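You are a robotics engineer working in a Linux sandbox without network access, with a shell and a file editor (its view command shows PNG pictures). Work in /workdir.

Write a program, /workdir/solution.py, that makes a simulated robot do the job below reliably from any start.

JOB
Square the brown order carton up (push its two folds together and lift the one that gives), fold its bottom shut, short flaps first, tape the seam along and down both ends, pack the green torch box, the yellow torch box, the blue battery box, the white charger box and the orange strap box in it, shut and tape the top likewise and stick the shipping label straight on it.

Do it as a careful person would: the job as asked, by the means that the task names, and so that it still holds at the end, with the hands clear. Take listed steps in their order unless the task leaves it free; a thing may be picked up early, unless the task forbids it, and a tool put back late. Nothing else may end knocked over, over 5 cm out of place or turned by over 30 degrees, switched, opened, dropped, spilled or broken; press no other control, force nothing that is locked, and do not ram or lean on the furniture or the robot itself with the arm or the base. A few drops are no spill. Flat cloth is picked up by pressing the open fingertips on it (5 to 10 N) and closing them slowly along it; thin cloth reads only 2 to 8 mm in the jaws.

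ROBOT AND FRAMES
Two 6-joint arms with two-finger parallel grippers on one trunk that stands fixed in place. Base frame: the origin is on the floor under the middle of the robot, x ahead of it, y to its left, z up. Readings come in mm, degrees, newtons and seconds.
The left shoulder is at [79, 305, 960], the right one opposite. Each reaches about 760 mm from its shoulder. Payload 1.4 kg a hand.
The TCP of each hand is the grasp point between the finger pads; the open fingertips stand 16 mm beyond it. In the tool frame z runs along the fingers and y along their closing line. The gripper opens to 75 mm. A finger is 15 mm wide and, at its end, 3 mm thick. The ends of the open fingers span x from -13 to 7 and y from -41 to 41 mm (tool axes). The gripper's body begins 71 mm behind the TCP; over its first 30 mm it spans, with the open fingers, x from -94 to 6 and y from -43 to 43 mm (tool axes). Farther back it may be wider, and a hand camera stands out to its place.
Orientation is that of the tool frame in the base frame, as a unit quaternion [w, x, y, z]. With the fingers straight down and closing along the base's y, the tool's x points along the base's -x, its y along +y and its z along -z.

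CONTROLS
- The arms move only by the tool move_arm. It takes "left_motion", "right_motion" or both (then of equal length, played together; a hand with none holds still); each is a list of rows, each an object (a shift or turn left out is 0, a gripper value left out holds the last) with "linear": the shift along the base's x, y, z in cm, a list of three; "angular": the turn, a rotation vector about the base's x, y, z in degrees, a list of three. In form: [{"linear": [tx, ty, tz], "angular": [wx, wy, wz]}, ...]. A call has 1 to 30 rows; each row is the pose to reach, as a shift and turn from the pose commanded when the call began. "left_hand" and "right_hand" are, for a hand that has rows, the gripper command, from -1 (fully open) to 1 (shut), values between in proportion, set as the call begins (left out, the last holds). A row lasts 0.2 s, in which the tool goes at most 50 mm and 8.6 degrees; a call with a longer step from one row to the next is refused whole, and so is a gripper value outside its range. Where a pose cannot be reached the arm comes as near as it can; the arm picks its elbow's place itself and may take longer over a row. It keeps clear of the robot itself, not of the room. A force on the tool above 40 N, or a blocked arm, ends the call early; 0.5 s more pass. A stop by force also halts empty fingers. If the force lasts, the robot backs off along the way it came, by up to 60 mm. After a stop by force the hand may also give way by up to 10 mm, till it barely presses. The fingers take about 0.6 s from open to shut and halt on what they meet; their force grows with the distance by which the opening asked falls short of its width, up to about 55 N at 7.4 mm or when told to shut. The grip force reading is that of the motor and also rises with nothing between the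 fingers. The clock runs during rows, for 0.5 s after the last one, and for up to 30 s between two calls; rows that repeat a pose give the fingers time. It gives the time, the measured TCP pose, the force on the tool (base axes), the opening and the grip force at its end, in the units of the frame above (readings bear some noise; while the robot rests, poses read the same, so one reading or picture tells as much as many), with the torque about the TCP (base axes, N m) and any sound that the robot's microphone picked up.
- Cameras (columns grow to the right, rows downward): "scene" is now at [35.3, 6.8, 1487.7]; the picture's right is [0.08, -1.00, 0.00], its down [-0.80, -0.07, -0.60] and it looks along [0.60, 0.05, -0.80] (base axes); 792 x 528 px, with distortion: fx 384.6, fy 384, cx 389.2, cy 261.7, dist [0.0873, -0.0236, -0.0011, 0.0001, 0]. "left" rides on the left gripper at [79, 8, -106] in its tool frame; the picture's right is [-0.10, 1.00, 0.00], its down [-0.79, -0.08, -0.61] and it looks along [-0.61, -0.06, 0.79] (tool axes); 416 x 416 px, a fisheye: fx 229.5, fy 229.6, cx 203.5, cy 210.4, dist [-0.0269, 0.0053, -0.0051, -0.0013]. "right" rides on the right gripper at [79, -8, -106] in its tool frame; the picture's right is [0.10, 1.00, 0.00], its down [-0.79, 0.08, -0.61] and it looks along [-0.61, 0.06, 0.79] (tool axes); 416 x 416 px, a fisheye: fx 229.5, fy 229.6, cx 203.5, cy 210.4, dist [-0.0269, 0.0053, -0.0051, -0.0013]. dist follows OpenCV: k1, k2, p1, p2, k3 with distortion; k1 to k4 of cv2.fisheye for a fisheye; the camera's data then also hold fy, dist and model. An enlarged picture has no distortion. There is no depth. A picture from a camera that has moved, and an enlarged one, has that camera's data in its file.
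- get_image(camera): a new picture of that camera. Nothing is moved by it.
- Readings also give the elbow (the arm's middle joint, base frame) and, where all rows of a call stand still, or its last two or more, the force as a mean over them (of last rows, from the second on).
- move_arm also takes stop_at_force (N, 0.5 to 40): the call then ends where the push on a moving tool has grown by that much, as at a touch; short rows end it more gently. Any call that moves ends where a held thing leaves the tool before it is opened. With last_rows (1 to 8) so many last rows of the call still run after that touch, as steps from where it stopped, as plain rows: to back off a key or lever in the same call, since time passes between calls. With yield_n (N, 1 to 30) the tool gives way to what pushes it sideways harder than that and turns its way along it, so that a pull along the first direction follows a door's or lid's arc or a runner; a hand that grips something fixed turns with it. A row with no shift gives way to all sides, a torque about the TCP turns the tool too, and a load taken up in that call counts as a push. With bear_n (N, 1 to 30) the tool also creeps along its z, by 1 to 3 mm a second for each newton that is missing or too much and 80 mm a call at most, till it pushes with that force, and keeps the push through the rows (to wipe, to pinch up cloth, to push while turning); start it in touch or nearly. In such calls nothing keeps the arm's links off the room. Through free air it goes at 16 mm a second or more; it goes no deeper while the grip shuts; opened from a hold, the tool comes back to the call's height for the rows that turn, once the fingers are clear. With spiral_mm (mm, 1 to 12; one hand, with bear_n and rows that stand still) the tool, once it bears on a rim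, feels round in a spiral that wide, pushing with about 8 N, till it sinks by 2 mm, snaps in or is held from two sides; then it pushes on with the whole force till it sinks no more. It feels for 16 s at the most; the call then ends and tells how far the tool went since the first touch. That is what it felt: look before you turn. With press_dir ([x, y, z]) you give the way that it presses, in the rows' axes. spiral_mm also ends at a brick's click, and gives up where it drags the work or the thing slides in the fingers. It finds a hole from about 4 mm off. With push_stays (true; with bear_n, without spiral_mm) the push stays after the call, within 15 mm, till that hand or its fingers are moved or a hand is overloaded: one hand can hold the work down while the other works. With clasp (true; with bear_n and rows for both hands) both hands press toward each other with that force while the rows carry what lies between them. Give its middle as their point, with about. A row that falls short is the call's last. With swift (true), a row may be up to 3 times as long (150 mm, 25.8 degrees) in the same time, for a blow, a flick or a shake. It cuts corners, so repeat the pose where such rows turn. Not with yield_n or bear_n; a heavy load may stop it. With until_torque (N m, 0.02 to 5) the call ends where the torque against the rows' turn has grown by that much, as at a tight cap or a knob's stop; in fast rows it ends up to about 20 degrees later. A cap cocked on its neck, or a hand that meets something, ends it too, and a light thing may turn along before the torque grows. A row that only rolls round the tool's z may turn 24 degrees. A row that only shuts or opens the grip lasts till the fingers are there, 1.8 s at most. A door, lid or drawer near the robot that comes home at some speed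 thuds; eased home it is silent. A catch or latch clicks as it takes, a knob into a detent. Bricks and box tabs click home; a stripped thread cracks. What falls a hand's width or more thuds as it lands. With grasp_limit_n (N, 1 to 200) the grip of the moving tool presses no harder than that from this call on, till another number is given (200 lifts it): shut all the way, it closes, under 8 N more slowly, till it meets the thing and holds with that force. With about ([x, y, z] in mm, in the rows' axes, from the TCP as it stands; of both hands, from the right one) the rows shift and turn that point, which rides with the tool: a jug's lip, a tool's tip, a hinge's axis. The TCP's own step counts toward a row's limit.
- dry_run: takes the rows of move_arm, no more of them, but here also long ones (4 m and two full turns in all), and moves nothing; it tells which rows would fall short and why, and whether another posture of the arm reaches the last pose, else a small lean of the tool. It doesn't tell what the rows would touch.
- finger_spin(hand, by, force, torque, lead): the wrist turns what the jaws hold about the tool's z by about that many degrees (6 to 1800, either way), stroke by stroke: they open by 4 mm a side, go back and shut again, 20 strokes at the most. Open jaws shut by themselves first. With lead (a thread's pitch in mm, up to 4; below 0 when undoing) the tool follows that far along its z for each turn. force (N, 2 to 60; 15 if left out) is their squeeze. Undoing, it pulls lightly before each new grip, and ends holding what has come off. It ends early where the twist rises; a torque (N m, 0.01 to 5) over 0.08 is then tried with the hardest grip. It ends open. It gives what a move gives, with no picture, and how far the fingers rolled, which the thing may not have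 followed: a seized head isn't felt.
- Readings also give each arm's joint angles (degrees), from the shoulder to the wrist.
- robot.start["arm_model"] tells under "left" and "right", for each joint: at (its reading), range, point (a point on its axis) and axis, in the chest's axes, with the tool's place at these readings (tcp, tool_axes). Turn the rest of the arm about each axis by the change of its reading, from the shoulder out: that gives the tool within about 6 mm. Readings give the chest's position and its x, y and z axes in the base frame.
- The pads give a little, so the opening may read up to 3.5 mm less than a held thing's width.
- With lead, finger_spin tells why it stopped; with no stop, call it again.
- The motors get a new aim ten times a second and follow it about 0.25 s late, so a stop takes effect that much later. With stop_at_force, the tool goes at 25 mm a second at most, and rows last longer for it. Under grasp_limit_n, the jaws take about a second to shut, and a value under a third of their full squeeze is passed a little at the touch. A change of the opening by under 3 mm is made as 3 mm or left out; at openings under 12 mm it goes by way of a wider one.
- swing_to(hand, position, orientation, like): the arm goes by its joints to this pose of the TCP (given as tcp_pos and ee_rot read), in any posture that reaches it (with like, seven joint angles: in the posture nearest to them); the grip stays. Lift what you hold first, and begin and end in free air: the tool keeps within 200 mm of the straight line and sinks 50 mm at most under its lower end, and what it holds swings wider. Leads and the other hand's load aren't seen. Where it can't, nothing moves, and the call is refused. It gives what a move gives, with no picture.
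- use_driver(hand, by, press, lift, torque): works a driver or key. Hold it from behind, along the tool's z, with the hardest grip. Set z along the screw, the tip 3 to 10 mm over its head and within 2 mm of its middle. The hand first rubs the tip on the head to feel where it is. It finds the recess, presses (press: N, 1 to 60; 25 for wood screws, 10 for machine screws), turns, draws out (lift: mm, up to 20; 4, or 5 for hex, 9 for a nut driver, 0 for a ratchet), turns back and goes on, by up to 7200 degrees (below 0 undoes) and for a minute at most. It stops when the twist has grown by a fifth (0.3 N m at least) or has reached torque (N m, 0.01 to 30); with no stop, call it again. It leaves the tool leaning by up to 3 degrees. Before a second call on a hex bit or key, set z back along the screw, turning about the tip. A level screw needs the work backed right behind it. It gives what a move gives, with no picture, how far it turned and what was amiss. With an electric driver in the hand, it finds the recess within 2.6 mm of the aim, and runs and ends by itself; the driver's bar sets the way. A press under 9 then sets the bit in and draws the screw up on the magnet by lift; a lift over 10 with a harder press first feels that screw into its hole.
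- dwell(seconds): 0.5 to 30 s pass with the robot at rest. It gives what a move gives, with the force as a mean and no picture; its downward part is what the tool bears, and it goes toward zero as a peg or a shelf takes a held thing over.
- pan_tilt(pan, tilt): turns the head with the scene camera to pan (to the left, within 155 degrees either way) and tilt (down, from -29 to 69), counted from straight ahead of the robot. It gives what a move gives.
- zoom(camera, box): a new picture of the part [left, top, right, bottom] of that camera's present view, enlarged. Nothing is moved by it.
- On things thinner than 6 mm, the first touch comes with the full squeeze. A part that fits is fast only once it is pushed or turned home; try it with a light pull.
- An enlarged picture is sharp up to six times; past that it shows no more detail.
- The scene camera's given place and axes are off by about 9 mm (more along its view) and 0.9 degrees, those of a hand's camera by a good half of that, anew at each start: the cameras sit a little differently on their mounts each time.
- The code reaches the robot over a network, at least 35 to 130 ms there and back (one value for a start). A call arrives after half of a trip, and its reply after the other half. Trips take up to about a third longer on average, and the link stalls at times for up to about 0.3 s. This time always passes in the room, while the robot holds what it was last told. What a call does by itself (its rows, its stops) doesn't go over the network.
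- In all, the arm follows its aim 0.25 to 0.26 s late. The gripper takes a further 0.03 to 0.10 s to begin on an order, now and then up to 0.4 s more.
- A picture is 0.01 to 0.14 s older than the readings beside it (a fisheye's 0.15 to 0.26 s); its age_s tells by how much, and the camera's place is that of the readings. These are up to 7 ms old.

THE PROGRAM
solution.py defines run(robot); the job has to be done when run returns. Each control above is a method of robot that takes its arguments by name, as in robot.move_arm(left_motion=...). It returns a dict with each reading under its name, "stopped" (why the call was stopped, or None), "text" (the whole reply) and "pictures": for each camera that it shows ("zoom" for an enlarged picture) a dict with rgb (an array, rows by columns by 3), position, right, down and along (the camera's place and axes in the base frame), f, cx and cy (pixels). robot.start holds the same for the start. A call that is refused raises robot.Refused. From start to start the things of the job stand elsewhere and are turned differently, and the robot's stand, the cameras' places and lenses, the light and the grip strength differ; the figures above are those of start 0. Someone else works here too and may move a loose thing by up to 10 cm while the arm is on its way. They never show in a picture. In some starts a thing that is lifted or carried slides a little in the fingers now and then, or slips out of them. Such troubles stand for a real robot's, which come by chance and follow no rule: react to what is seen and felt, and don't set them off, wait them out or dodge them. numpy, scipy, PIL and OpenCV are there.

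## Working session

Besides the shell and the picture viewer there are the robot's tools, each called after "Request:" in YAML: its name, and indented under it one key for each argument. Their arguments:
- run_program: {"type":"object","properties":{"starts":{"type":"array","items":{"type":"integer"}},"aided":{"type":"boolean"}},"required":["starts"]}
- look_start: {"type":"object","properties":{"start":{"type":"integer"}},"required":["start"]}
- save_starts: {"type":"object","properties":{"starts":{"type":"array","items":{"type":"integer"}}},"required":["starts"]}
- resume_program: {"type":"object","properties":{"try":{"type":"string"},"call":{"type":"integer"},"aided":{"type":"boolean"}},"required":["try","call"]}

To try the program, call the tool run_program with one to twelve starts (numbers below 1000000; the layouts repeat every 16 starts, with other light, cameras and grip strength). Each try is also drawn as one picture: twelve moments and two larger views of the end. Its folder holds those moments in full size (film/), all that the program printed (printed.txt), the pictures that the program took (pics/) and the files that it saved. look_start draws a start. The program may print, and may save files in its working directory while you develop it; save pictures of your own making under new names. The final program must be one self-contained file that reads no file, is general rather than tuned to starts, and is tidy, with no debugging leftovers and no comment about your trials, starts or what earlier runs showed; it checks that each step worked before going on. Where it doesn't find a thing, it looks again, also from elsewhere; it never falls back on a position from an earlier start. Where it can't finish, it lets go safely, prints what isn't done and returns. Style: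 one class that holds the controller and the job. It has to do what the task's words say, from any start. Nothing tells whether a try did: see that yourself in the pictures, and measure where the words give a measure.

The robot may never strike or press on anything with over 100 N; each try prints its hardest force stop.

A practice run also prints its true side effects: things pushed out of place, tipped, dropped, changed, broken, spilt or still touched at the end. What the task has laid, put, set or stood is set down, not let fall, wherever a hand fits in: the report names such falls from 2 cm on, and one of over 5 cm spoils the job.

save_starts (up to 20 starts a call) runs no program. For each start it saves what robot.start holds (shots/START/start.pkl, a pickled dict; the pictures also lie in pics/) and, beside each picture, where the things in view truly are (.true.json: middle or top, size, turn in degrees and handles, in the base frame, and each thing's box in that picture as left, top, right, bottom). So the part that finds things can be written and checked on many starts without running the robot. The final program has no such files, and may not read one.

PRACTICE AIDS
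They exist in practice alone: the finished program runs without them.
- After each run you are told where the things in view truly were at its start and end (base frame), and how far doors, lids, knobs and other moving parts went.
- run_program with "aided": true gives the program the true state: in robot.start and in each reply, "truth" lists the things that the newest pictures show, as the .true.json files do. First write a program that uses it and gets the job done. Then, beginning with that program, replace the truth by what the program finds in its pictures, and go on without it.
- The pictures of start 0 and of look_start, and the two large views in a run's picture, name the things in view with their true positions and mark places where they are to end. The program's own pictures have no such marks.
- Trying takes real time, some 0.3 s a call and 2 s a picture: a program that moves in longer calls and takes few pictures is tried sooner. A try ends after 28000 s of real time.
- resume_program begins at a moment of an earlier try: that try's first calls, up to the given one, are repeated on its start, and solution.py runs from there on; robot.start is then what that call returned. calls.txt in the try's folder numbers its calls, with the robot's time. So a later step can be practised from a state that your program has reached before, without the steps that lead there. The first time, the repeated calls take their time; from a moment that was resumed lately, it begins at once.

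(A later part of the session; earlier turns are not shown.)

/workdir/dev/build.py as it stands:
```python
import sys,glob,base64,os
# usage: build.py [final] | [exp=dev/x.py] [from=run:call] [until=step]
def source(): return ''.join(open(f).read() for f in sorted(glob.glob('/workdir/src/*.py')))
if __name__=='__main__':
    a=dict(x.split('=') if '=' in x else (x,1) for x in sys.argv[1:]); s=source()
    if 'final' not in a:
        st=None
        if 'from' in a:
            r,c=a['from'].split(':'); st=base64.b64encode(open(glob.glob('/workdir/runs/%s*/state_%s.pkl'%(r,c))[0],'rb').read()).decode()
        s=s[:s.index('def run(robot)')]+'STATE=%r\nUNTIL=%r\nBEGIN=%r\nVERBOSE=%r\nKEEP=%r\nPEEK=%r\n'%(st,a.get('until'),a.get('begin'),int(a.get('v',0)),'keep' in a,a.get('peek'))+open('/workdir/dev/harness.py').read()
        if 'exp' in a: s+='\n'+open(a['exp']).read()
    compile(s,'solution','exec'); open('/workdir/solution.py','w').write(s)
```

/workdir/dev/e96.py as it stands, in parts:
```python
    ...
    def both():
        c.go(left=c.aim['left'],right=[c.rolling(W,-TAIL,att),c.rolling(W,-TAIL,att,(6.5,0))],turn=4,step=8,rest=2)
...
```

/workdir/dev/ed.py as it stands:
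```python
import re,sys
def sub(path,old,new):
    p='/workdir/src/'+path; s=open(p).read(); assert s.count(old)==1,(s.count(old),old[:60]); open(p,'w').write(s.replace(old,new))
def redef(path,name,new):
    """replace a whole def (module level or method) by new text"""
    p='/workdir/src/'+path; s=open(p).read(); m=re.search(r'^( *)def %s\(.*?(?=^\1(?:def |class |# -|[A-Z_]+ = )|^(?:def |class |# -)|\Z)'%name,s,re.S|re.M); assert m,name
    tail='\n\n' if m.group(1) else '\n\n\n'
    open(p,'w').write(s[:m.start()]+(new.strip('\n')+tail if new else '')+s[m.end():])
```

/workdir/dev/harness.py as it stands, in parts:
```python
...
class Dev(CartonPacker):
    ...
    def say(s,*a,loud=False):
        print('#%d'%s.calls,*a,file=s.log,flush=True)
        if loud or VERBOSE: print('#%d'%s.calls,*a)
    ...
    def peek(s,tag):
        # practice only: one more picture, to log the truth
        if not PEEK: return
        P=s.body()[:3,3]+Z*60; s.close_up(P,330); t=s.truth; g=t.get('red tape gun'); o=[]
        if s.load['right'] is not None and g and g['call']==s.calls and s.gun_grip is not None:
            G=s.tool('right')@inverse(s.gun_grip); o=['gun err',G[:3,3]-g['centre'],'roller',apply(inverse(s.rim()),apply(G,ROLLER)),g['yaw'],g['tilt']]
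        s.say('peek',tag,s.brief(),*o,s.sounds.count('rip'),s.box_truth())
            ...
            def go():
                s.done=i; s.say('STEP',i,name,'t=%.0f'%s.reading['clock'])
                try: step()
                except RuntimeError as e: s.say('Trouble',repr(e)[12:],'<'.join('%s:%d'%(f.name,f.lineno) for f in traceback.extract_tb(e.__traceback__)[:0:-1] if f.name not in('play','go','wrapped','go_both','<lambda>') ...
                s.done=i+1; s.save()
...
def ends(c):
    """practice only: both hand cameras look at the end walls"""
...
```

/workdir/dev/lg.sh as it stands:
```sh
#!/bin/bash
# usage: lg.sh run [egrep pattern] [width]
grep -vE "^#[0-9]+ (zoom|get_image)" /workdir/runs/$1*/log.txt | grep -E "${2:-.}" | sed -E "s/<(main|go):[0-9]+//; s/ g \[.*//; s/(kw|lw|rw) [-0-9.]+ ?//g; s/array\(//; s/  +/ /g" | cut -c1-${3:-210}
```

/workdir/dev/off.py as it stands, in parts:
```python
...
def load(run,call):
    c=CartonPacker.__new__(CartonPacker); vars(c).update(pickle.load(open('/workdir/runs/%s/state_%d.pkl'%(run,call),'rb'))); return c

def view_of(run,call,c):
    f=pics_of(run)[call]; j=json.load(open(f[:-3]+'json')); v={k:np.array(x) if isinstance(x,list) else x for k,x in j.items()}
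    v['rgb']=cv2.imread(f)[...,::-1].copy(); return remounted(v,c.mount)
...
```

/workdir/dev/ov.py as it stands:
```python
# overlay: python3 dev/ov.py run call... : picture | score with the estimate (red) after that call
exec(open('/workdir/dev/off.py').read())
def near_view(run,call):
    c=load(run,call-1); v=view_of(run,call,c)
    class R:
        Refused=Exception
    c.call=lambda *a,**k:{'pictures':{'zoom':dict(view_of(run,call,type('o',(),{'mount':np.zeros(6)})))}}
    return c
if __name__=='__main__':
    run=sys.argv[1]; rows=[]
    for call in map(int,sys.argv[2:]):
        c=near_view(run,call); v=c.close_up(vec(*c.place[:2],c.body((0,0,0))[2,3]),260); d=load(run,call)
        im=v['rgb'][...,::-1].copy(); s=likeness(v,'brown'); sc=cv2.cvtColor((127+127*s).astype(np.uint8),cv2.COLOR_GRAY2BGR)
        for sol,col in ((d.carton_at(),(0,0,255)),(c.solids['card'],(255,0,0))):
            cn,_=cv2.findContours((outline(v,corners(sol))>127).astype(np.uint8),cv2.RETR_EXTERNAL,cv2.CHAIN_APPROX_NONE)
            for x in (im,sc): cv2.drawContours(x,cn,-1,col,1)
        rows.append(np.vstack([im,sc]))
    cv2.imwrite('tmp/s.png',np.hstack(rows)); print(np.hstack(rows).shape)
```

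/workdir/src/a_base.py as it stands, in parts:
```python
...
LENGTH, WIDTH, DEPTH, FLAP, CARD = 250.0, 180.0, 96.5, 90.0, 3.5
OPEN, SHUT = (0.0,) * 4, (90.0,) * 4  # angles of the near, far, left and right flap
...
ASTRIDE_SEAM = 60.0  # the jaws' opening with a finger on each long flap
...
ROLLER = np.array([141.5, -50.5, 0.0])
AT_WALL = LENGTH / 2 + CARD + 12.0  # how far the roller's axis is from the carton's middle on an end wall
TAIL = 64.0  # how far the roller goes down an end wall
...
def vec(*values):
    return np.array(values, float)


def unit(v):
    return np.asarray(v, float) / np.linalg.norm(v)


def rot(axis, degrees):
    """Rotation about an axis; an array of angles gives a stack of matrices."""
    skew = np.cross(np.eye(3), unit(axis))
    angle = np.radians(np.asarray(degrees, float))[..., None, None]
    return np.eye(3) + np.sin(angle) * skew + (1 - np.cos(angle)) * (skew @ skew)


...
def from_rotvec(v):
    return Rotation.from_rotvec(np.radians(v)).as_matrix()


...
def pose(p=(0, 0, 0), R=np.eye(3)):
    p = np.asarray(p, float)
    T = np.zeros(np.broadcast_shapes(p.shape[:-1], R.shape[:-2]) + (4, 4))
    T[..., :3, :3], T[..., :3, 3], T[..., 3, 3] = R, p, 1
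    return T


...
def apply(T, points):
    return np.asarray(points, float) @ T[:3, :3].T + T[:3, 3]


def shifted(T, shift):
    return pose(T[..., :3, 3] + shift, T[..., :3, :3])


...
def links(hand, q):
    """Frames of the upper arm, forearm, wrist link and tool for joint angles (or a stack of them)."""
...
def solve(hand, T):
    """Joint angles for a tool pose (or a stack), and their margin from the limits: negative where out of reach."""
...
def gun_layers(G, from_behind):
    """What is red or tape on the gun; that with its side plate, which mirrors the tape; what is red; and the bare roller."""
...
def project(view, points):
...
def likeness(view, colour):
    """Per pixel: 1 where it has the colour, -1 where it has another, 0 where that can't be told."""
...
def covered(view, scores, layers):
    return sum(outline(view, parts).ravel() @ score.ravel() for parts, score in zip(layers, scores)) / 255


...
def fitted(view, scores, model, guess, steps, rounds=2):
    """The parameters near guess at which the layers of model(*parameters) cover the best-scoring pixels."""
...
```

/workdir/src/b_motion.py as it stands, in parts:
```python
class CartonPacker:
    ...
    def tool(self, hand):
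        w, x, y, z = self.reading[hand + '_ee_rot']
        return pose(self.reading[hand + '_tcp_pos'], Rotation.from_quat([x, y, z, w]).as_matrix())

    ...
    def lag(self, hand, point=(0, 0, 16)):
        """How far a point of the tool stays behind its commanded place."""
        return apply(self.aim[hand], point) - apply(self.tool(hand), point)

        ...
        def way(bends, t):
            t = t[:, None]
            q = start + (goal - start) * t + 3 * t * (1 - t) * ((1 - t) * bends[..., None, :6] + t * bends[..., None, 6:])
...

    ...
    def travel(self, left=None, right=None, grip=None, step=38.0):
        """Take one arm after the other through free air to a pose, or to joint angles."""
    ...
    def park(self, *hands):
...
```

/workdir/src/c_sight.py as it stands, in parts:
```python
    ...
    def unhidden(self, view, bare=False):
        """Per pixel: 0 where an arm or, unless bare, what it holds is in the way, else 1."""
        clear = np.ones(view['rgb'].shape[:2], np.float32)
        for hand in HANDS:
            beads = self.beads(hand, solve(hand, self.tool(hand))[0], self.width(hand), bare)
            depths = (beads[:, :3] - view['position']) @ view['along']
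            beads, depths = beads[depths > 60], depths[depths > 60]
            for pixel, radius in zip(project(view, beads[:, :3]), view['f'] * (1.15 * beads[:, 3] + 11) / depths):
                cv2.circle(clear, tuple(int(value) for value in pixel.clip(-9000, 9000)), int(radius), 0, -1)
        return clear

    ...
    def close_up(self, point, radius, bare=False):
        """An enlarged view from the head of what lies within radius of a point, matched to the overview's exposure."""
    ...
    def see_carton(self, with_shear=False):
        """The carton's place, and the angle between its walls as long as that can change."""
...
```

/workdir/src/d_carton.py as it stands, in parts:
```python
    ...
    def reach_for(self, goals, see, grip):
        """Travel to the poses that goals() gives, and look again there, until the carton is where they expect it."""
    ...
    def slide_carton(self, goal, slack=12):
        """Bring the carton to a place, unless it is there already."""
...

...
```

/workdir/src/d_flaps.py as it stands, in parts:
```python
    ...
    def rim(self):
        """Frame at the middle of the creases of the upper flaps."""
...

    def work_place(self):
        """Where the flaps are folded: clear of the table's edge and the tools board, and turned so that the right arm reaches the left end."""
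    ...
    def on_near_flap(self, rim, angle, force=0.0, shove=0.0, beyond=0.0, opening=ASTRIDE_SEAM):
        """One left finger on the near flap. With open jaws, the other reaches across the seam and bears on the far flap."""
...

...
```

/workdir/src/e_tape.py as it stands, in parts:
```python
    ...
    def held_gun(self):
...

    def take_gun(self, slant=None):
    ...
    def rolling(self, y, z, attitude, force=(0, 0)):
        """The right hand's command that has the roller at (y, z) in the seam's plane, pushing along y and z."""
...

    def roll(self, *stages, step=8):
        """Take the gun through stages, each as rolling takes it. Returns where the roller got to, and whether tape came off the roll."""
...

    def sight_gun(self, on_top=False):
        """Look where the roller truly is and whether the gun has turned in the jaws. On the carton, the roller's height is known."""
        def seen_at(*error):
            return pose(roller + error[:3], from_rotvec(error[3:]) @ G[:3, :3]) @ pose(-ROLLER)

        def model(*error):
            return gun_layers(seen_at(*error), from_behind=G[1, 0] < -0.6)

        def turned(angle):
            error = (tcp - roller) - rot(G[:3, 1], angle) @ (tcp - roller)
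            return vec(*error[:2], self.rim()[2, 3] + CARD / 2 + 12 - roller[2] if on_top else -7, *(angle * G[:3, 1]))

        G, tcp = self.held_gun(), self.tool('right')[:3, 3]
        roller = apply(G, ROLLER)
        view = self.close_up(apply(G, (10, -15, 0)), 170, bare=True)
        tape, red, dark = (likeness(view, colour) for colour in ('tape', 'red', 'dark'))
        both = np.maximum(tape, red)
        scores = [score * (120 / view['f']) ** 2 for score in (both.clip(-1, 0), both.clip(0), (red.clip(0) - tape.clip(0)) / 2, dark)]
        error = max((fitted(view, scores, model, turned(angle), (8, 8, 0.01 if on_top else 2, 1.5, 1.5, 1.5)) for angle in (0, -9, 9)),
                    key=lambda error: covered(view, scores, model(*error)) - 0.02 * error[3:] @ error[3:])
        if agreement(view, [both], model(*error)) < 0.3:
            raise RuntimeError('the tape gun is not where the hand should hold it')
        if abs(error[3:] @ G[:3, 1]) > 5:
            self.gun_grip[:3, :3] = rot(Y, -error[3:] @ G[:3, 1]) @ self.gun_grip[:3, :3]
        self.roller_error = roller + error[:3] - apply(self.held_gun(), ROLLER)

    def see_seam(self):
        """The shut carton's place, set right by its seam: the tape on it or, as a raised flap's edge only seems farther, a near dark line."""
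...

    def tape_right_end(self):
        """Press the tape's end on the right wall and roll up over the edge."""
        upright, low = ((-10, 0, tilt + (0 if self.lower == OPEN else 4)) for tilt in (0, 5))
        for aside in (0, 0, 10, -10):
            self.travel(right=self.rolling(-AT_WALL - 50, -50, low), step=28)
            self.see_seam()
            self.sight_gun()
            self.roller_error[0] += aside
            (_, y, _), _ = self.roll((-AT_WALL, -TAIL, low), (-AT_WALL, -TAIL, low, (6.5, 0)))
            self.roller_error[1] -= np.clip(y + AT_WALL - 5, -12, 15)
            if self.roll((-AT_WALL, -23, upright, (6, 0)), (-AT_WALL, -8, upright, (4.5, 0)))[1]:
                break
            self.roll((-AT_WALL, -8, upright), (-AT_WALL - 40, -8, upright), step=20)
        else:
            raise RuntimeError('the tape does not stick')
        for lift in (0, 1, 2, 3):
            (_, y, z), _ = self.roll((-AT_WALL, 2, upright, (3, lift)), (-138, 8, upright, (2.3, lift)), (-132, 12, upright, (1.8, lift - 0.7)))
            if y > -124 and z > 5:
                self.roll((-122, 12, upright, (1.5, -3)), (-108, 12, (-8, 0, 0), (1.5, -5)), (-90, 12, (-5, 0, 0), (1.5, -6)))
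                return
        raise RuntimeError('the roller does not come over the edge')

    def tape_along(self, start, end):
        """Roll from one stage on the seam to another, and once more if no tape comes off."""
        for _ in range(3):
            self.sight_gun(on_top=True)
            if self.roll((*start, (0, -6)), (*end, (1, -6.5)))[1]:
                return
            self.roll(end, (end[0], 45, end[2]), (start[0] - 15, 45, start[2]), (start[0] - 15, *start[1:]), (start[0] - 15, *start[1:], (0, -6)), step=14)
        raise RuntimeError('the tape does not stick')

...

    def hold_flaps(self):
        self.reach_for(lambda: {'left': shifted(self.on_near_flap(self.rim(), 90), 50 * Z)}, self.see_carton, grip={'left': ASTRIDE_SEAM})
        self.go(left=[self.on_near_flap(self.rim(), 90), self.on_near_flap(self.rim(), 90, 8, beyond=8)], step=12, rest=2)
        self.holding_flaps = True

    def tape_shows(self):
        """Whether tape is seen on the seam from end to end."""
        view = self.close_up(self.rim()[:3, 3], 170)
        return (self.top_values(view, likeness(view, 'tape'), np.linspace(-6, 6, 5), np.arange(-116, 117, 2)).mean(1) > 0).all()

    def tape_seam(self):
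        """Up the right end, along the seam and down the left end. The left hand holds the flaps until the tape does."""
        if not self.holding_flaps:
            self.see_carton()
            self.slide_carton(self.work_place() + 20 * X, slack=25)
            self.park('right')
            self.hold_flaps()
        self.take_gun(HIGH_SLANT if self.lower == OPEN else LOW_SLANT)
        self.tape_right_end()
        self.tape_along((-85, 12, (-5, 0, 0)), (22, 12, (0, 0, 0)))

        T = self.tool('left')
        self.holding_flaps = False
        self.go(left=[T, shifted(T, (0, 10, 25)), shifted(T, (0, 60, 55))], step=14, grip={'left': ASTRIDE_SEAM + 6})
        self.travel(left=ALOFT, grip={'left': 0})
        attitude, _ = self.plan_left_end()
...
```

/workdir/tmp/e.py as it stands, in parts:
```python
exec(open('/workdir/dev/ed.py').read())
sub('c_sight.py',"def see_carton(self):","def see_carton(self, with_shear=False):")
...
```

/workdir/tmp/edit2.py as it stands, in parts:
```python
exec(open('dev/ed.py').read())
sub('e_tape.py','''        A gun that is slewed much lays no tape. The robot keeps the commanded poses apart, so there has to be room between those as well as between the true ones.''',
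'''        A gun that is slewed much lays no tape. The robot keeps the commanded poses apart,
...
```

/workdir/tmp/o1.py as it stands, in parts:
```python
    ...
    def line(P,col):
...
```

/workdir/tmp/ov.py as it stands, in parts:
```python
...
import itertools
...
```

```bash
cd /workdir && cat > tmp/sg.py <<'E'
exec(open('/workdir/dev/ov.py').read().split("if __name__")[0].replace("exec(open('/workdir/dev/off.py').read())",open('/workdir/dev/off.py').read()))
cases=[]
for f in sorted(glob.glob('/workdir/runs/1[34][678]_start*/log.txt')):
    run=f.split('/')[3]
    if int(run[:3])>147: continue
    last=''
    for l in open(f):
        if ' r p ' in l: last=l
        m=re.match(r"#(\d+) ROLL sight \[(.*?)\] \('centre err', array\(\[(.*?)\]",l)
        if m and 'tape_right_end' in last and 'travel' in last:
            cases.append((run,int(m[1]),np.array(m[2].split(),float),np.array(m[3].split(','),float)))
def prep(run,call):
    c=near_view(run,call); G=c.held_gun(); view=c.close_up(apply(G,(10,-15,0)),170,bare=True); return c,G,view
def fit(c,G,view,zs,z0=-7,grow=0.0):
    tcp=c.tool('right')[:3,3]; roller=apply(G,ROLLER); ray=unit(G[:3,3]-view['position'])
    def seen_at(*e): return pose(roller+e[:3]+e[6]*ray,from_rotvec(e[3:6])@G[:3,:3])@pose(-ROLLER)
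    def model(*e): return gun_layers(seen_at(*e),from_behind=G[1,0]<-0.6)
    def turned(angle):
        error=(tcp-roller)-rot(G[:3,1],angle)@(tcp-roller); return vec(*error[:2],z0,*(angle*G[:3,1]),0)
    tape,red,dark=(likeness(view,k) for k in('tape','red','dark')); both=np.maximum(tape,red)
    scores=[s*(120/view['f'])**2 for s in(both.clip(-1,0),both.clip(0),(red.clip(0)-tape.clip(0))/2,dark)]
    e=max((fitted(view,scores,model,turned(a),(8,8,2,1.5,1.5,1.5,zs)) for a in(0,-9,9)),key=lambda e:covered(view,scores,model(*e))-0.02*e[3:6]@e[3:6])
    return seen_at(*e),e,ray
if __name__=='__main__':
    print(len(cases)); out=[]
    for run,call,re_,ce in cases:
        c,G,view=prep(run,call); d=load(run,call); g=d.truth['red tape gun']; true=np.array(g['centre'])
        row=[]
        for zs in(0.01,15,40):
            S,e,ray=fit(c,G,view,zs); row.append((S[:3,3]-true)@ray)
        out.append([(G[:3,3]-true)@ray,*row]); print(run,call,np.round(out[-1],1),np.round(G[:3,3]-true),flush=True)
    out=np.array(out); print(out.mean(0),out.std(0))
E
timeout 550 python3 tmp/sg.py
```

```text
47
136_start16 149 [-6.8 -2.4 13.4 15.8] [-0.  3.  8.]
136_start18 146 [-21.9 -13.3  16.2  27.6] [-17.   3.  14.]
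136_start24 166 [-3.7 13.9  2.9  5. ] [-1. -2.  5.]
136_start24 226 [-0.9 13.1  0.4  0.6] [-1. -3.  2.]
136_start31 206 [-6.2  4.8 15.1 16.1] [-1.  4.  5.]
137_start24 176 [-6.7 10.3  8.4 13.6] [-7. -3.  6.]
137_start24 447 [-5.5 13.2 27.7 -1.4] [-5.  1.  3.]
137_start26 152 [ 2.9  6.7 25.9 33.9] [ 4.  0. -1.]
137_start26 420 [ 2.4  8.  34.9 29.6] [ 2.  3. -3.]
137_start26 464 [ 1.5  6.7 31.2 35.5] [ 2.  4. -2.]
137_start26 524 [ 1.7  6.5 30.6 36. ] [ 2.  4. -2.]
137_start26 584 [ 2.3  7.4 30.4 29.2] [ 2.  3. -3.]
138_start48 154 [-7.7 -5.2  7.2 15.8] [-1.  4.  8.]
138_start48 453 [-6.  -4.1 12.8 22.1] [1. 3. 7.]
138_start50 158 [-12.2  -8.3  26.4  19.7] [-5.  2. 11.]
138_start50 421 [-11.1  -5.9  15.9  25.3] [-5.  4.  9.]
138_start50 471 [-10.7  -8.6  16.8  24.3] [-4.  1. 11.]
138_start50 521 [-11.   -7.5  22.1  23.2] [-5.  1. 10.]
138_start50 544 [-12.2  -7.8  12.2  22.8] [-5.  2. 11.]
138_start52 156 [-4.3 10.9 18.8 16. ] [-2.  1.  4.]
138_start52 478 [ 0.4 20.  11.7  8.7] [ 1. -0.  1.]
138_start53 240 [ 7.1 15.1 18.4 18. ] [ 5. -0. -6.]
138_start53 274 [ 7.3 17.2 20.5 20.7] [ 5. -0. -6.]
138_start53 308 [ 6.8 14.1 16.9 14.3] [ 5. -0. -6.]
138_start53 342 [ 6.8 16.5 16.3 21.8] [ 5. -0. -5.]
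138_start55 152 [ 3.7 17.2  1.2  4. ] [ 1. -1. -4.]
138_start55 431 [ 3.2 18.2 11.4  5.6] [ 0. -1. -4.]
138_start56 186 [-2.6 12.3  4.5  3.3] [-1. -1.  3.]
138_start56 440 [-1.6 18.5 15.7 10.4] [ 1. -0.  3.]
138_start58 158 [ 3.2 16.2 22.1 27.2] [ 2.  1. -3.]
138_start58 425 [ 2.3  9.4 28.4 39. ] [ 2.  3. -3.]
138_start59 156 [ 7.9 25.2 12.7  3.7] [ 3. -1. -8.]
138_start59 443 [ 9.2 29.8  4.5  4. ] [ 3. -4. -8.]
138_start62 152 [ 8.7 24.4  5.6  3.2] [ 3. -1. -9.]
138_start62 467 [ 7.7 20.6 10.2  9.8] [ 2.  1. -9.]
147_start49 153 [-11.9  -5.   12.4  22. ] [-6. -1. 12.]
147_start51 158 [-12.   -4.9  25.9   9.9] [-5.  1. 12.]
147_start53 159 [ 8.  18.3 13.9 12.3] [ 6.  1. -7.]
147_start54 175 [-15.  -10.1  19.4  19.9] [-9. -1. 14.]
147_start57 167 [ 4.6 17.3  4.3  5.7] [ 3. -1. -3.]
147_start58 166 [ 2.9 10.9 23.9 35. ] [ 3.  1. -2.]
147_start60 160 [-12.1  -7.1  12.6  14.5] [-4.  4. 12.]
147_start61 179 [-34.2 -46.9   7.   22.1] [-14.   5.  34.]
147_start61 200 [-32.8 -43.2  31.   47.2] [-13.   3.  33.]
147_start61 221 [-36.  -44.   14.2  36.5] [-18.   5.  33.]
147_start64 152 [-6.3 -0.8 17.5 17.8] [-1.  3.  7.]
147_start67 163 [-11.9  -2.2  16.3  22.7] [-5.  3. 11.]
[-4.31  4.16 16.34 18.51] [10.9  16.71  8.66 11.32]
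```

```bash
cd /workdir && python3 - <<'E'
import re,glob,numpy as np
np.set_printoptions(precision=0,suppress=True)
for f in sorted(glob.glob('runs/1[34][78]_start*/log.txt')):
    run=f.split('/')[1]
    if run[:3]=='148': continue
    last='';prev=None
    for l in open(f):
        if ' r p ' in l: last=l
        m=re.match(r"#(\d+) ROLL sight \[(.*?)\] \('centre err', array\(\[(.*?)\]",l)
        if m:
            r=np.array(m[2].split(),float);raw=np.array(m[3].split(','),float)-r
            if 'tape_right_end' in last and 'travel' in last: prev=(r,raw)
            elif prev is not None: print(run,'wall: est',prev[0],'centre true',-prev[1],' top: est',r,'centre true',-raw); prev=None
E
cat > dev/e96.py <<'E'
def main(c):
    up=(-10,0,0); low=(-10,0,5)
    c.roll((-190,30,up),(-95,60,up),step=20); c.sight_gun()
    for f in (0,2,4,6):
        c.roll((-95,12,up,(0,-f))); c.sight_gun(on_top=True); c.say(f,c.lag('right'),c.roller_error,c.sounds,loud=True)
    c.roll((-95,45,up),step=14)
E
python3 dev/build.py exp=dev/e96.py from=147_start61:179 v=1
```

```text
137_start24 wall: est [17.  8. -6.] centre true [ 7.  3. -6.]  top: est [17.  5.  1.] centre true [ 8.  0. -3.]
137_start24 wall: est [16.  5. -6.] centre true [ 5. -1. -4.]  top: est [14.  3.  4.] centre true [ 7. -2. -1.]
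137_start26 wall: est [  4. -11. -12.] centre true [-4. -0.  1.]  top: est [  8. -12.  -2.] centre true [-3. -1.  2.]
137_start26 wall: est [  2. -16.  -7.] centre true [-2. -3.  3.]  top: est [  3. -17.  -1.] centre true [-2. -4.  3.]
137_start26 wall: est [  1. -17.  -8.] centre true [-2. -4.  2.]  top: est [-3.  6. -2.] centre true [-1. -6.  3.]
137_start26 wall: est [  2. -18.  -7.] centre true [-2. -4.  2.]  top: est [-2.  8. -1.] centre true [-1. -5.  3.]
137_start26 wall: est [  3. -17.  -8.] centre true [-2. -3.  3.]  top: est [-2. 10. -0.] centre true [-1. -4.  3.]
138_start48 wall: est [ -5. -12.  -9.] centre true [ 1. -4. -8.]  top: est [  3. -17.  -9.] centre true [ 4. -5. -5.]
138_start48 wall: est [ -7. -11.  -7.] centre true [-1. -3. -7.]  top: est [ -0. -18.  -9.] centre true [ 2. -6. -6.]
138_start50 wall: est [  4. -10. -11.] centre true [  5.  -2. -12.]  top: est [ 11. -15. -12.] centre true [ 7. -4. -8.]
138_start50 wall: est [  2. -11.  -7.] centre true [ 6. -4. -9.]  top: est [  9. -12. -11.] centre true [ 8. -7. -7.]
138_start50 wall: est [ 2. -8. -8.] centre true [  4.  -1. -10.]  top: est [  8.   5. -14.] centre true [14. -3. -9.]
138_start50 wall: est [ 4. -9. -8.] centre true [  6.  -2. -11.]  top: est [  9.   7. -14.] centre true [15. -5. -9.]
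138_start52 wall: est [10.  6. -3.] centre true [ 2. -1. -4.]  top: est [8. 6. 4.] centre true [ 2. -1. -2.]
138_start52 wall: est [ 3.  8. -4.] centre true [-1.  0. -1.]  top: est [-1.  7.  6.] centre true [ 1. -1.  1.]
138_start53 wall: est [-3. -8. -6.] centre true [-5.  0.  6.]  top: est [ 32. -10. -21.] centre true [ 1. -1.  6.]
138_start53 wall: est [-2. -9. -5.] centre true [-5.  0.  6.]  top: est [ 31.  -9. -21.] centre true [ 0. -0.  6.]
138_start53 wall: est [-2. -9. -6.] centre true [-5.  0.  6.]  top: est [ 13. -10. -20.] centre true [-5. -1.  7.]
138_start53 wall: est [-1. -9. -8.] centre true [-5.  0.  6.]  top: est [ 31. -11. -22.] centre true [ 1. -1.  5.]
138_start55 wall: est [ 8.  2. -4.] centre true [-1.  1.  4.]  top: est [3. 4. 8.] centre true [-2.  1.  4.]
138_start55 wall: est [12. -1. -6.] centre true [-0.  1.  4.]  top: est [5. 2. 7.] centre true [-1. -0.  4.]
138_start56 wall: est [18.  6. -7.] centre true [ 7.  2. -4.]  top: est [17.  6.  2.] centre true [ 9. -0. -1.]
138_start56 wall: est [17.  7. -8.] centre true [ 4.  0. -4.]  top: est [15.  4.  2.] centre true [ 7. -2. -3.]
138_start58 wall: est [  6. -14.  -7.] centre true [-2. -1.  3.]  top: est [ 11. -13.  -4.] centre true [-3. -1.  4.]
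138_start58 wall: est [  3. -17.  -9.] centre true [-2. -3.  3.]  top: est [  4. -17.  -1.] centre true [-1. -4.  3.]
138_start59 wall: est [13.  1. -3.] centre true [-3.  1.  8.]  top: est [ 2.  7. 11.] centre true [-6.  1.  8.]
138_start59 wall: est [14.  4. -6.] centre true [-4.  4.  8.]  top: est [ 2.  8. 11.] centre true [-5.  2.  7.]
138_start62 wall: est [ 6. -7. -2.] centre true [-3.  1.  9.]  top: est [-2. -2. 11.] centre true [-3.  0. 10.]
138_start62 wall: est [  6. -10.  -6.] centre true [-2. -1.  9.]  top: est [-2. -5.  9.] centre true [-2. -1.  9.]
147_start49 wall: est [ 7.  2. -8.] centre true [  6.   1. -12.]  top: est [ 10.  -6. -10.] centre true [  6.  -2. -10.]
147_start51 wall: est [ 7.  2. -7.] centre true [  5.  -1. -12.]  top: est [ 9. -1. -9.] centre true [ 6. -2. -9.]
147_start53 wall: est [ -0. -11.  -6.] centre true [-6. -1.  7.]  top: est [-4. -9.  4.] centre true [-5. -0.  7.]
147_start54 wall: est [-1.  0. -6.] centre true [  4.   2. -13.]  top: est [  3.  -3. -10.] centre true [  5.  -2. -10.]
147_start57 wall: est [-1. -4. -3.] centre true [-4.  1.  3.]  top: est [-3. -5.  4.] centre true [-2. -0.  4.]
147_start58 wall: est [  5. -14.  -8.] centre true [-3. -1.  2.]  top: est [  9. -14.  -0.] centre true [-3. -2.  3.]
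147_start60 wall: est [-5. -5. -8.] centre true [  4.  -4. -12.]  top: est [  0. -10. -10.] centre true [ 6. -5. -9.]
147_start64 wall: est [ -5. -10.  -9.] centre true [ 1. -3. -7.]  top: est [  0. -14.  -8.] centre true [ 2. -4. -4.]
147_start67 wall: est [ 5.  0. -8.] centre true [  5.  -2. -11.]  top: est [ 8. -5. -9.] centre true [ 5. -3. -9.]
```

Request:
resume_program:
  try: "147_start61"
  call: 179
  aided: true

```text
start 61: the program ran to its end; ended at 311 s after 13 calls; force stops 0; side effects: od gun is still touched; od carton back bottom is still touched; od carton front bottom is still touched; picture: runs/154_start61/film.png
truly, at the start (base frame, mm): green torch box middle [682.0, 429.0, 776.0], turned -109.0 degrees; brown order carton inside top [452.0, 130.0, 833.0], turned -95.0 degrees; yellow torch box middle [597.0, 459.0, 776.0], turned -109.0 degrees; blue battery box middle [539.0, 534.0, 759.0], turned -109.0 degrees; white charger box middle [505.0, 436.0, 765.0], turned -109.0 degrees; orange strap box middle [456.0, 508.0, 760.0], turned -109.0 degrees; shipping label middle [628.0, -420.0, 823.0], turned -91.0 degrees; brown order carton back bottom flap middle [386.0, -45.0, 752.0], turned to 0.0 degrees (shut 90.0, open 0.0); brown order carton right bottom flap middle [387.0, -80.0, 745.0], turned to -0.0 degrees (shut 90.0, open 0.0); brown order carton front bottom flap middle [401.0, 134.0, 742.0], turned to 0.0 degrees (shut 90.0, open 0.0); brown order carton left bottom flap middle [407.0, 169.0, 749.0], turned to 0.0 degrees (shut 90.0, open 0.0); brown order carton back wall middle [480.0, -52.0, 752.0], turned to 178.0 degrees (shut 90.0, open 0.0); brown order carton left wall middle [497.0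, 162.0, 749.0], turned to 2.0 degrees (shut 90.0, open 0.0); brown order carton back top flap middle [573.0, -60.0, 752.0], turned to 0.0 degrees (shut 90.0, open 0.0); brown order carton front top flap middle [588.0, 119.0, 742.0], turned to 0.0 degrees (shut 90.0, open 0.0); brown order carton left top flap middle [587.0, 155.0, 749.0], turned to 0.0 degrees (shut 90.0, open 0.0)
truly, at the end (base frame, mm): brown order carton middle [357.0, 19.0, 879.0], turned -96.0 degrees; brown order carton inside top [448.0, 10.0, 921.0], turned -96.0 degrees; shipping label middle [628.0, -420.0, 823.0], turned -91.0 degrees; brown order carton left bottom flap middle [458.0, 93.0, 923.0], turned to 90.0 degrees (shut 90.0, open 0.0); brown order carton front bottom flap middle [402.0, 14.0, 927.0], turned to 90.3 degrees (shut 90.0, open 0.0); brown order carton back bottom flap middle [495.0, 11.0, 927.0], turned to 90.3 degrees (shut 90.0, open 0.0); red tape gun middle [429.0, -141.0, 1109.0], turned 65.0 degrees; brown order carton left wall middle [461.0, 139.0, 879.0], turned to 92.0 degrees (shut 90.0, open 0.0); brown order carton back wall middle [540.0, 7.0, 879.0], turned to 88.0 degrees (shut 90.0, open 0.0); brown order carton right bottom flap middle [439.0, -68.0, 923.0], turned to 90.0 degrees (shut 90.0, open 0.0); brown order carton left top flap middle [461.0, 139.0, 789.0], turned to -0.0 degrees (shut 90.0, open 0.0); brown order carton right wall middle [436.0, -113.0, 879.0], turned to 92.0 degrees (shut 90.0, open 0.0); carton leaflet middle [843.0, 85.0, 873.0], turned -87.0 degrees
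truly, parts that move: brown order carton back bottom flap turns from 90 (shut) to 0 (open) degrees: 0 at the start, 0 to 90.3 on the way, 90.3 at the end; brown order carton right bottom flap turns from 90 (shut) to 0 (open) degrees: -0 at the start, -0 to 90 on the way, 90 at the end; brown order carton front bottom flap turns from 90 (shut) to 0 (open) degrees: 0 at the start, 0 to 90.3 on the way, 90.3 at the end; brown order carton left bottom flap turns from 90 (shut) to 0 (open) degrees: 0 at the start, 0 to 90 on the way, 90 at the end; brown order carton back wall turns from 90 (shut) to 0 (open) degrees: 178 at the start, 88 to 178 on the way, 88 at the end; brown order carton left wall turns from 90 (shut) to 0 (open) degrees: 2 at the start, 2 to 92 on the way, 92 at the end; brown order carton back top flap turns from 90 (shut) to 0 (open) degrees: 0 at the start, 0 to 0 on the way, 0 at the end; brown order carton front top flap turns from 90 (shut) to 0 (open) degrees: 0 at the start, 0 to 3.4 on the way, 3.4 at the end
#180 ROLL (-95, 60) () -> [  0.6 -91.6  66.9] []
#181 ROLL sight [-32.3 -11.  -14.1] ('centre err', array([-41.1,  -7.7,  27.6]), 60.0, 44, 92, 99)
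#182 ROLL (-95, 12) (0, 0) -> [ 11.7 -82.8  46.8] []
#183 ROLL sight [ 16.4 -15.6 -49.4] ('centre err', array([  3.5, -13.9,  -8.4]), 98.0, 97, 88, 87)
#183 0 [ 0.8  1.2 10.7] [ 16.4 -15.6 -49.4] ['', '']
#184 ROLL (-95, 12) (0, -2) -> [ -0.8 -94.8   9.8] []
#185 ROLL sight [ 19.7 -20.8 -47.1] ('centre err', array([  3.8, -15.5,  -6.8]), 76.0, 88, 90, 90)
#185 2 [-3.2 -1.2 18. ] [ 19.7 -20.8 -47.1] ['', '']
#186 ! roll:1569<_roll:2193 ['heard: rip']
#186 ROLL (-95, 12) (0, -4) -> [ -0.7 -99.7  10.2] ['rip']
#187 ROLL sight [ 20.8 -18.  -45.3] ('centre err', array([  4.6, -12.8,  -6.9]), 66.0, 86, 91, 90)
#187 4 [ 0.2  2.1 -1.8] [ 20.8 -18.  -45.3] ['rip', '']
#188 ROLL (-95, 12) (0, -6) -> [ -1.3 -97.3  11. ] []
#189 ROLL sight [ 24.5 -20.1 -44.3] ('centre err', array([  7.9, -14.7,  -7.2]), 64.0, 86, 91, 90)
#189 6 [  1.6   0.2 -20.3] [ 24.5 -20.1 -44.3] ['', '']
#190 ROLL (-95, 45) () -> [  3.1 -92.   47.2] []
#190 END step 5 t=308 cpu=3
```

```bash
cd /workdir && cat > tmp/hb.py <<'E'
exec(open('/workdir/dev/off.py').read())
ims=[]
for run,call in (('147_start61',179),('154_start61',183),('147_start49',153)):
    c=load(run,call); v=view_of(run,call,c); im=v['rgb'][...,::-1].copy(); T=c.tool('right'); q=solve('right',T)[0]
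    for L,col in zip(links('right',q),((255,0,0),(255,255,0),(0,255,0),(0,0,255))):
        p=project(v,L[:3,3]).astype(int); cv2.circle(im,tuple(map(int,p)),7,col,2)
    for a,b in (((-44,0,-166),(-44,0,-71)),((79,-8,-106),(79,-8,-106))):
        p=project(v,apply(T,np.array([a,b]))).astype(int); cv2.line(im,tuple(map(int,p[0])),tuple(map(int,p[1])),(255,0,255),3); cv2.circle(im,tuple(map(int,p[0])),9,(255,0,255),2)
    for part in gun_layers(c.held_gun(),False)[0]:
        cv2.polylines(im,[cv2.convexHull(project(v,part).astype(np.int32))],True,(0,255,255),1)
    ims.append(cv2.resize(im,(660,440)))
cv2.imwrite('/workdir/tmp/s.png',np.hstack(ims))
E
python3 tmp/hb.py
```

```text
(no output)
```

View /workdir/tmp/s.png

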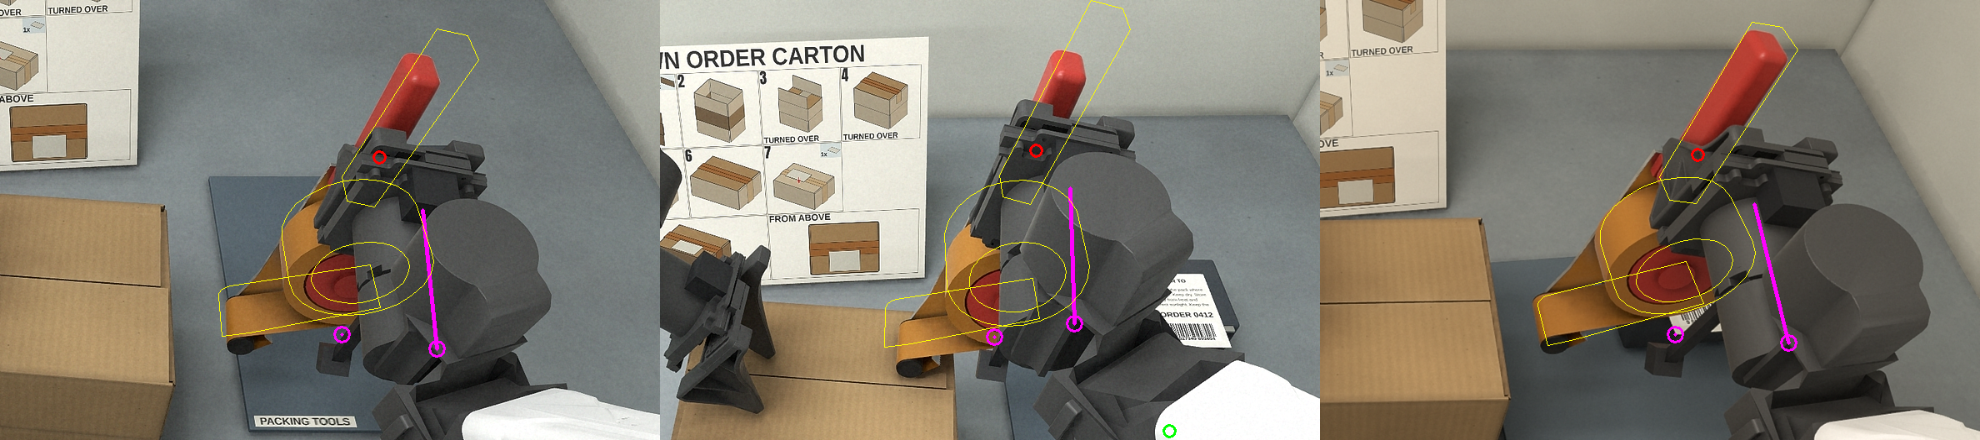

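```bash
cd /workdir && grep -E "^#(180|190) " runs/154_start61/log.txt | grep " r p " | cut -c1-130; cat > tmp/ed1.py <<'E'
exec(open('/workdir/dev/ed.py').read())
sub('e_tape.py',"""self.rim()[2, 3] + CARD / 2 + 12 - roller[2] if on_top else -7, *(angle * G[:3, 1]))""","""self.roller_error[2], *(angle * G[:3, 1]))""")
sub('e_tape.py','''    def sight_gun(self, on_top=False):
        """Look where the roller truly is and whether the gun has turned in the jaws. On the carton, the roller's height is known."""
''','''    def gauge_roller(self):
        """The roller rests on the flaps, which tells how far its height is from the readings."""
        self.roller_error[2] = self.rim()[2, 3] + CARD / 2 + 12 - apply(self.held_gun(), ROLLER)[2]

    def feel_top(self, attitude):
        """Lower the roller on the flaps until it no longer follows."""
        self.travel(right=self.rolling(-85, 75, attitude), step=28)
        last = np.inf
        for height in range(61, -38, -14):
            (_, _, z), _ = self.roll((-85, height, attitude), step=14)
            if last - z < 7:
                break
            last = z
        self.gauge_roller()
        self.roll((-85, 42, attitude), (-AT_WALL - 50, 42, attitude), (-AT_WALL - 50, 30, attitude), step=25)

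    def sight_gun(self):
        """Look where the roller truly is, given its height, and whether the gun has turned in the jaws."""
''')
sub('e_tape.py',"(8, 8, 0.01 if on_top else 2, 1.5, 1.5, 1.5)","(8, 8, 0.01, 1.5, 1.5, 1.5)")
sub('e_tape.py',"            self.sight_gun(on_top=True)\n","            self.gauge_roller()\n            self.sight_gun()\n")
redef('e_tape.py','tape_right_end','''
    def tape_right_end(self):
        """Press the tape's end on the right wall and roll up over the edge.

        The arm sags so far under the gun that it would count as blocked if a move ended in a hard push, so each one eases off.
        """
        upright, low = ((-10, 0, tilt + (0 if self.lower == OPEN else 4)) for tilt in (0, 5))
        self.feel_top(upright)
        for aside in (0, 0, 10, -10):
            self.roll((-AT_WALL - 50, -50, low), step=25)
            self.see_seam()
            self.sight_gun()
            self.roller_error[0] += aside
            (_, y, _), _ = self.roll(*((-AT_WALL, -TAIL, low, (force, 0)) for force in (0, 5, 1.2)))
            self.roller_error[1] -= np.clip(y + AT_WALL - 3, -12, 15)
            if self.roll(*[(-AT_WALL, -TAIL, low, (6.5, 0))] * 3, (-AT_WALL, -23, upright, (6, 0)),
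                         *((-AT_WALL, -8, upright, (force, 0)) for force in (4.5, 4.5, 1.2)))[1]:
                break
            self.roll((-AT_WALL, -8, upright), (-AT_WALL - 40, -8, upright), step=20)
        else:
            raise RuntimeError('the tape does not stick')
        for lift in (0, 1, 2, 3):
            (_, y, z), _ = self.roll((-AT_WALL, -8, upright, (4.5, 0)), (-AT_WALL, 2, upright, (3, lift)), (-138, 8, upright, (2.3, lift)),
                                     (-132, 12, upright, (1.8, lift - 0.7)))
            if y > -124 and z > 5:
                self.roll((-122, 12, upright, (1.5, -3)), (-108, 12, (-8, 0, 0), (1.5, -5)), (-90, 12, (-5, 0, 0), (1.5, -6)))
                return
        raise RuntimeError('the roller does not come over the edge')
''')
redef('e_tape.py','hold_flaps','''
    def hold_flaps(self):
        """Have the left hand press both long flaps flat, and the right one out of the way."""
        if not self.holding_flaps:
            self.see_carton()
            self.slide_carton(self.work_place() + 20 * X, slack=25)
        self.park('right')
        if not self.holding_flaps:
            self.reach_for(lambda: {'left': shifted(self.on_near_flap(self.rim(), 90), 50 * Z)}, self.see_carton, grip={'left': ASTRIDE_SEAM})
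            self.go(left=self.on_near_flap(self.rim(), 90), step=12, rest=0)
        self.go(left=self.on_near_flap(self.rim(), 90, 8, beyond=8), step=12, rest=2)
        self.holding_flaps = True
''')
sub('e_tape.py','''        if not self.holding_flaps:
            self.see_carton()
            self.slide_carton(self.work_place() + 20 * X, slack=25)
            self.park('right')
            self.hold_flaps()
        self.take_gun(''','''        self.hold_flaps()
        self.take_gun(''')
E
python3 tmp/ed1.py; grep -n "on_top" src/*.py dev/harness.py; grep -n "^#14[89]\|^#150" runs/147_start61/log.txt | cut -c1-120; python3 dev/build.py from=147_start61:150 until=6 begin=5
```

```text
#180 roll:1569<_roll:2193 r p [ 443.2 -146.4 1188.7] lag [-4.6 -1.7 31. ] F [-0.6 -1.4 -4.9] w 21.8 q [ 39 -14 130 -46 135  -3]
#190 roll:1569<_roll:2193 r p [ 419.4 -132.6 1203.1] lag [-6.7 -3.  31.8] F [ 1.4  0.2 -5.3] w 21.8 q [ 44 -17 128 -41 140  -5]
214:#148 fold_flaps:1475<succeeds:2068 l p [448.   76.5 934.1] lag [-12.5  22.6 -50.3] F [ 0.2 -0.1 12.6] w 59.7 q [ 18 
215:#149 fold_flaps:1477<succeeds:2068 r p [ 484.2 -105.  1016.2] lag [-0.   0.8  3.2] F [-1.5 -0.4 -1.2] w 0.0 q [ 15  
216:#150 zoom close_up:880<locate:933 (([360.0, 18.0, 879.0], -96.0, 90), 'kbf 90.3 kw 88 fbf 90.3 lbf 90 ltf -0 lw 92 r
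217:#150 see_carton [456.5   9.7  -5.4] 90.0 ('err', array([ 4. , -2.8, -0.8]), 0.3, 92.0)
218:#150 STEP 5 tape the bottom t=256
```

Request:
resume_program:
  try: "147_start61"
  call: 150
  aided: true

```text
start 61: the program ran to its end; ended at 392 s after 53 calls; force stops 0; side effects: none; picture: runs/155_start61/film.png
truly, at the start (base frame, mm): green torch box middle [682.0, 429.0, 776.0], turned -109.0 degrees; brown order carton inside top [452.0, 130.0, 833.0], turned -95.0 degrees; yellow torch box middle [597.0, 459.0, 776.0], turned -109.0 degrees; blue battery box middle [539.0, 534.0, 759.0], turned -109.0 degrees; white charger box middle [505.0, 436.0, 765.0], turned -109.0 degrees; orange strap box middle [456.0, 508.0, 760.0], turned -109.0 degrees; shipping label middle [628.0, -420.0, 823.0], turned -91.0 degrees; brown order carton back bottom flap middle [386.0, -45.0, 752.0], turned to 0.0 degrees (shut 90.0, open 0.0); brown order carton right bottom flap middle [387.0, -80.0, 745.0], turned to -0.0 degrees (shut 90.0, open 0.0); brown order carton front bottom flap middle [401.0, 134.0, 742.0], turned to 0.0 degrees (shut 90.0, open 0.0); brown order carton left bottom flap middle [407.0, 169.0, 749.0], turned to 0.0 degrees (shut 90.0, open 0.0); brown order carton back wall middle [480.0, -52.0, 752.0], turned to 178.0 degrees (shut 90.0, open 0.0); brown order carton left wall middle [497.0, 162.0, 749.0], turned to 2.0 degrees (shut 90.0, open 0.0); brown order carton back top flap middle [573.0, -60.0, 752.0], turned to 0.0 degrees (shut 90.0, open 0.0); brown order carton front top flap middle [588.0, 119.0, 742.0], turned to 0.0 degrees (shut 90.0, open 0.0); brown order carton left top flap middle [587.0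, 155.0, 749.0], turned to 0.0 degrees (shut 90.0, open 0.0)
truly, at the end (base frame, mm): brown order carton middle [356.0, 11.0, 879.0], turned -95.0 degrees; green torch box middle [682.0, 429.0, 776.0], turned -109.0 degrees; brown order carton inside top [447.0, 3.0, 921.0], turned -95.0 degrees; yellow torch box middle [597.0, 459.0, 776.0], turned -109.0 degrees; blue battery box middle [539.0, 534.0, 759.0], turned -109.0 degrees; white charger box middle [505.0, 436.0, 765.0], turned -109.0 degrees; orange strap box middle [456.0, 508.0, 760.0], turned -109.0 degrees; shipping label middle [628.0, -420.0, 823.0], turned -91.0 degrees
truly, parts that move: brown order carton back bottom flap turns from 90 (shut) to 0 (open) degrees: 0 at the start, -14.7 to 90.3 on the way, 89.9 at the end; brown order carton right bottom flap turns from 90 (shut) to 0 (open) degrees: -0 at the start, -0 to 124.3 on the way, 90 at the end; brown order carton front bottom flap turns from 90 (shut) to 0 (open) degrees: 0 at the start, -11.1 to 90.3 on the way, 90.3 at the end; brown order carton left bottom flap turns from 90 (shut) to 0 (open) degrees: 0 at the start, 0 to 100.6 on the way, 90 at the end; brown order carton back wall turns from 90 (shut) to 0 (open) degrees: 178 at the start, 47.2 to 178 on the way, 88 at the end; brown order carton left wall turns from 90 (shut) to 0 (open) degrees: 2 at the start, 2 to 132.8 on the way, 92 at the end; brown order carton back top flap turns from 90 (shut) to 0 (open) degrees: 0 at the start, 0 to 9.7 on the way, 2.8 at the end; brown order carton front top flap turns from 90 (shut) to 0 (open) degrees: 0 at the start, -2.4 to 3.8 on the way, 1.7 at the end
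The carton is packed, taped and labelled.
#201 END step 6 t=389 cpu=8
```

```bash
cd /workdir && bash dev/lg.sh 155_start61 "ROLL|!" 140
cat > dev/e97.py <<'E'
def main(c):
    ends(c)
E
python3 dev/build.py exp=dev/e97.py from=155_start61:201
```

```text
#163 ROLL (-85, 61) () -> [ 1.9 -82.7 66.9] []
#164 ROLL (-85, 47) () -> [ 2.4 -82. 52.2] []
#165 ROLL (-85, 33) () -> [ 5.8 -78.6 50.1] []
#166 ROLL (-190.5, 30) () -> [ 0.6 -188.8 33.9] []
#167 ROLL (-190.5, -50) () -> [ 4.1 -188.2 -44. ] []
#169 ROLL sight [ 14.5 -13.1 -38.1] ('centre err', [ 0.1, -10.7, -5. ]), 117.0, 105, 86, 86)
#170 ROLL (-140.5, -64.0) (1.2, 0) -> [ 1.1 -133.1 -57.7] []
#171 ! roll:1569<_roll:2219 ['heard: rip']
#171 ROLL (-140.5, -8) (1.2, 0) -> [ 0.8 -136.3 -5.5] ['rip']
#172 ! roll:1569<_roll:2219 ['heard: rip']
#172 ROLL (-132, 12) (1.8, -0.7) -> [ -1.1 -117.6 17.2] ['rip']
#173 ! roll:1569<_roll:2219 ['heard: rip, rip']
#173 ROLL (-90, 12) (1.5, -6) -> [ -3.6 -88. 6.4] ['rip', 'rip']
#174 ROLL sight [ 22.5 -23.4 -32.5] ('centre err', [ 4.9, -17.5, -6.8]), -74.0, 94, 91, 89)
#175 ! roll:1569<_roll:2219 ['heard: rip, rip, rip']
#175 ROLL (22, 12) (1, -6.5) -> [-0.9 19.3 7.4] ['rip', 'rip', 'rip']
#178 ! roll:1569<_roll:2219 ['heard: rip']
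#178 ROLL (50, 12) (0, -5.5) -> [ -5.4 50.9 -11.1] ['rip']
#180 ROLL sight [ 33.3 -16.8 -9.4] ('centre err', [ 10.6, -15.3, 11.3]), -76.0, -79, 95, 95)
#181 ! roll:1569<_roll:2219 ['heard: rip, rip']
#181 ROLL (110, 12) (1, -6.5) -> [ -0. 111.4 10.6] ['rip', 'rip']
#183 ROLL (110, 12) (0, -6) -> [ -0. 111.2 10.7] []
#186 ROLL (141, -10) (-0.5, -0.5) -> [ 3. 153.5 -12.6] []
#187 ! roll:1569<_roll:2219 ['heard: rip']
#187 ROLL (140.5, -16) (-7, 0) -> [ 1.5 136.3 -16. ] ['rip']
#188 ! roll:1569<_roll:2219 ['heard: rip']
#188 ROLL (140.5, -64.0) (-7, -1.5) -> [ 0.3 135.8 -63.1] ['rip']
#189 ROLL (143.5, -56.0) () -> [ 1.1 146.5 -58.4] []
#192 ! roll:1569<_roll:2219 ['heard: snap']
#192 ROLL (0, 40) () -> [ 0.1 4.1 40.2] ['snap']
```

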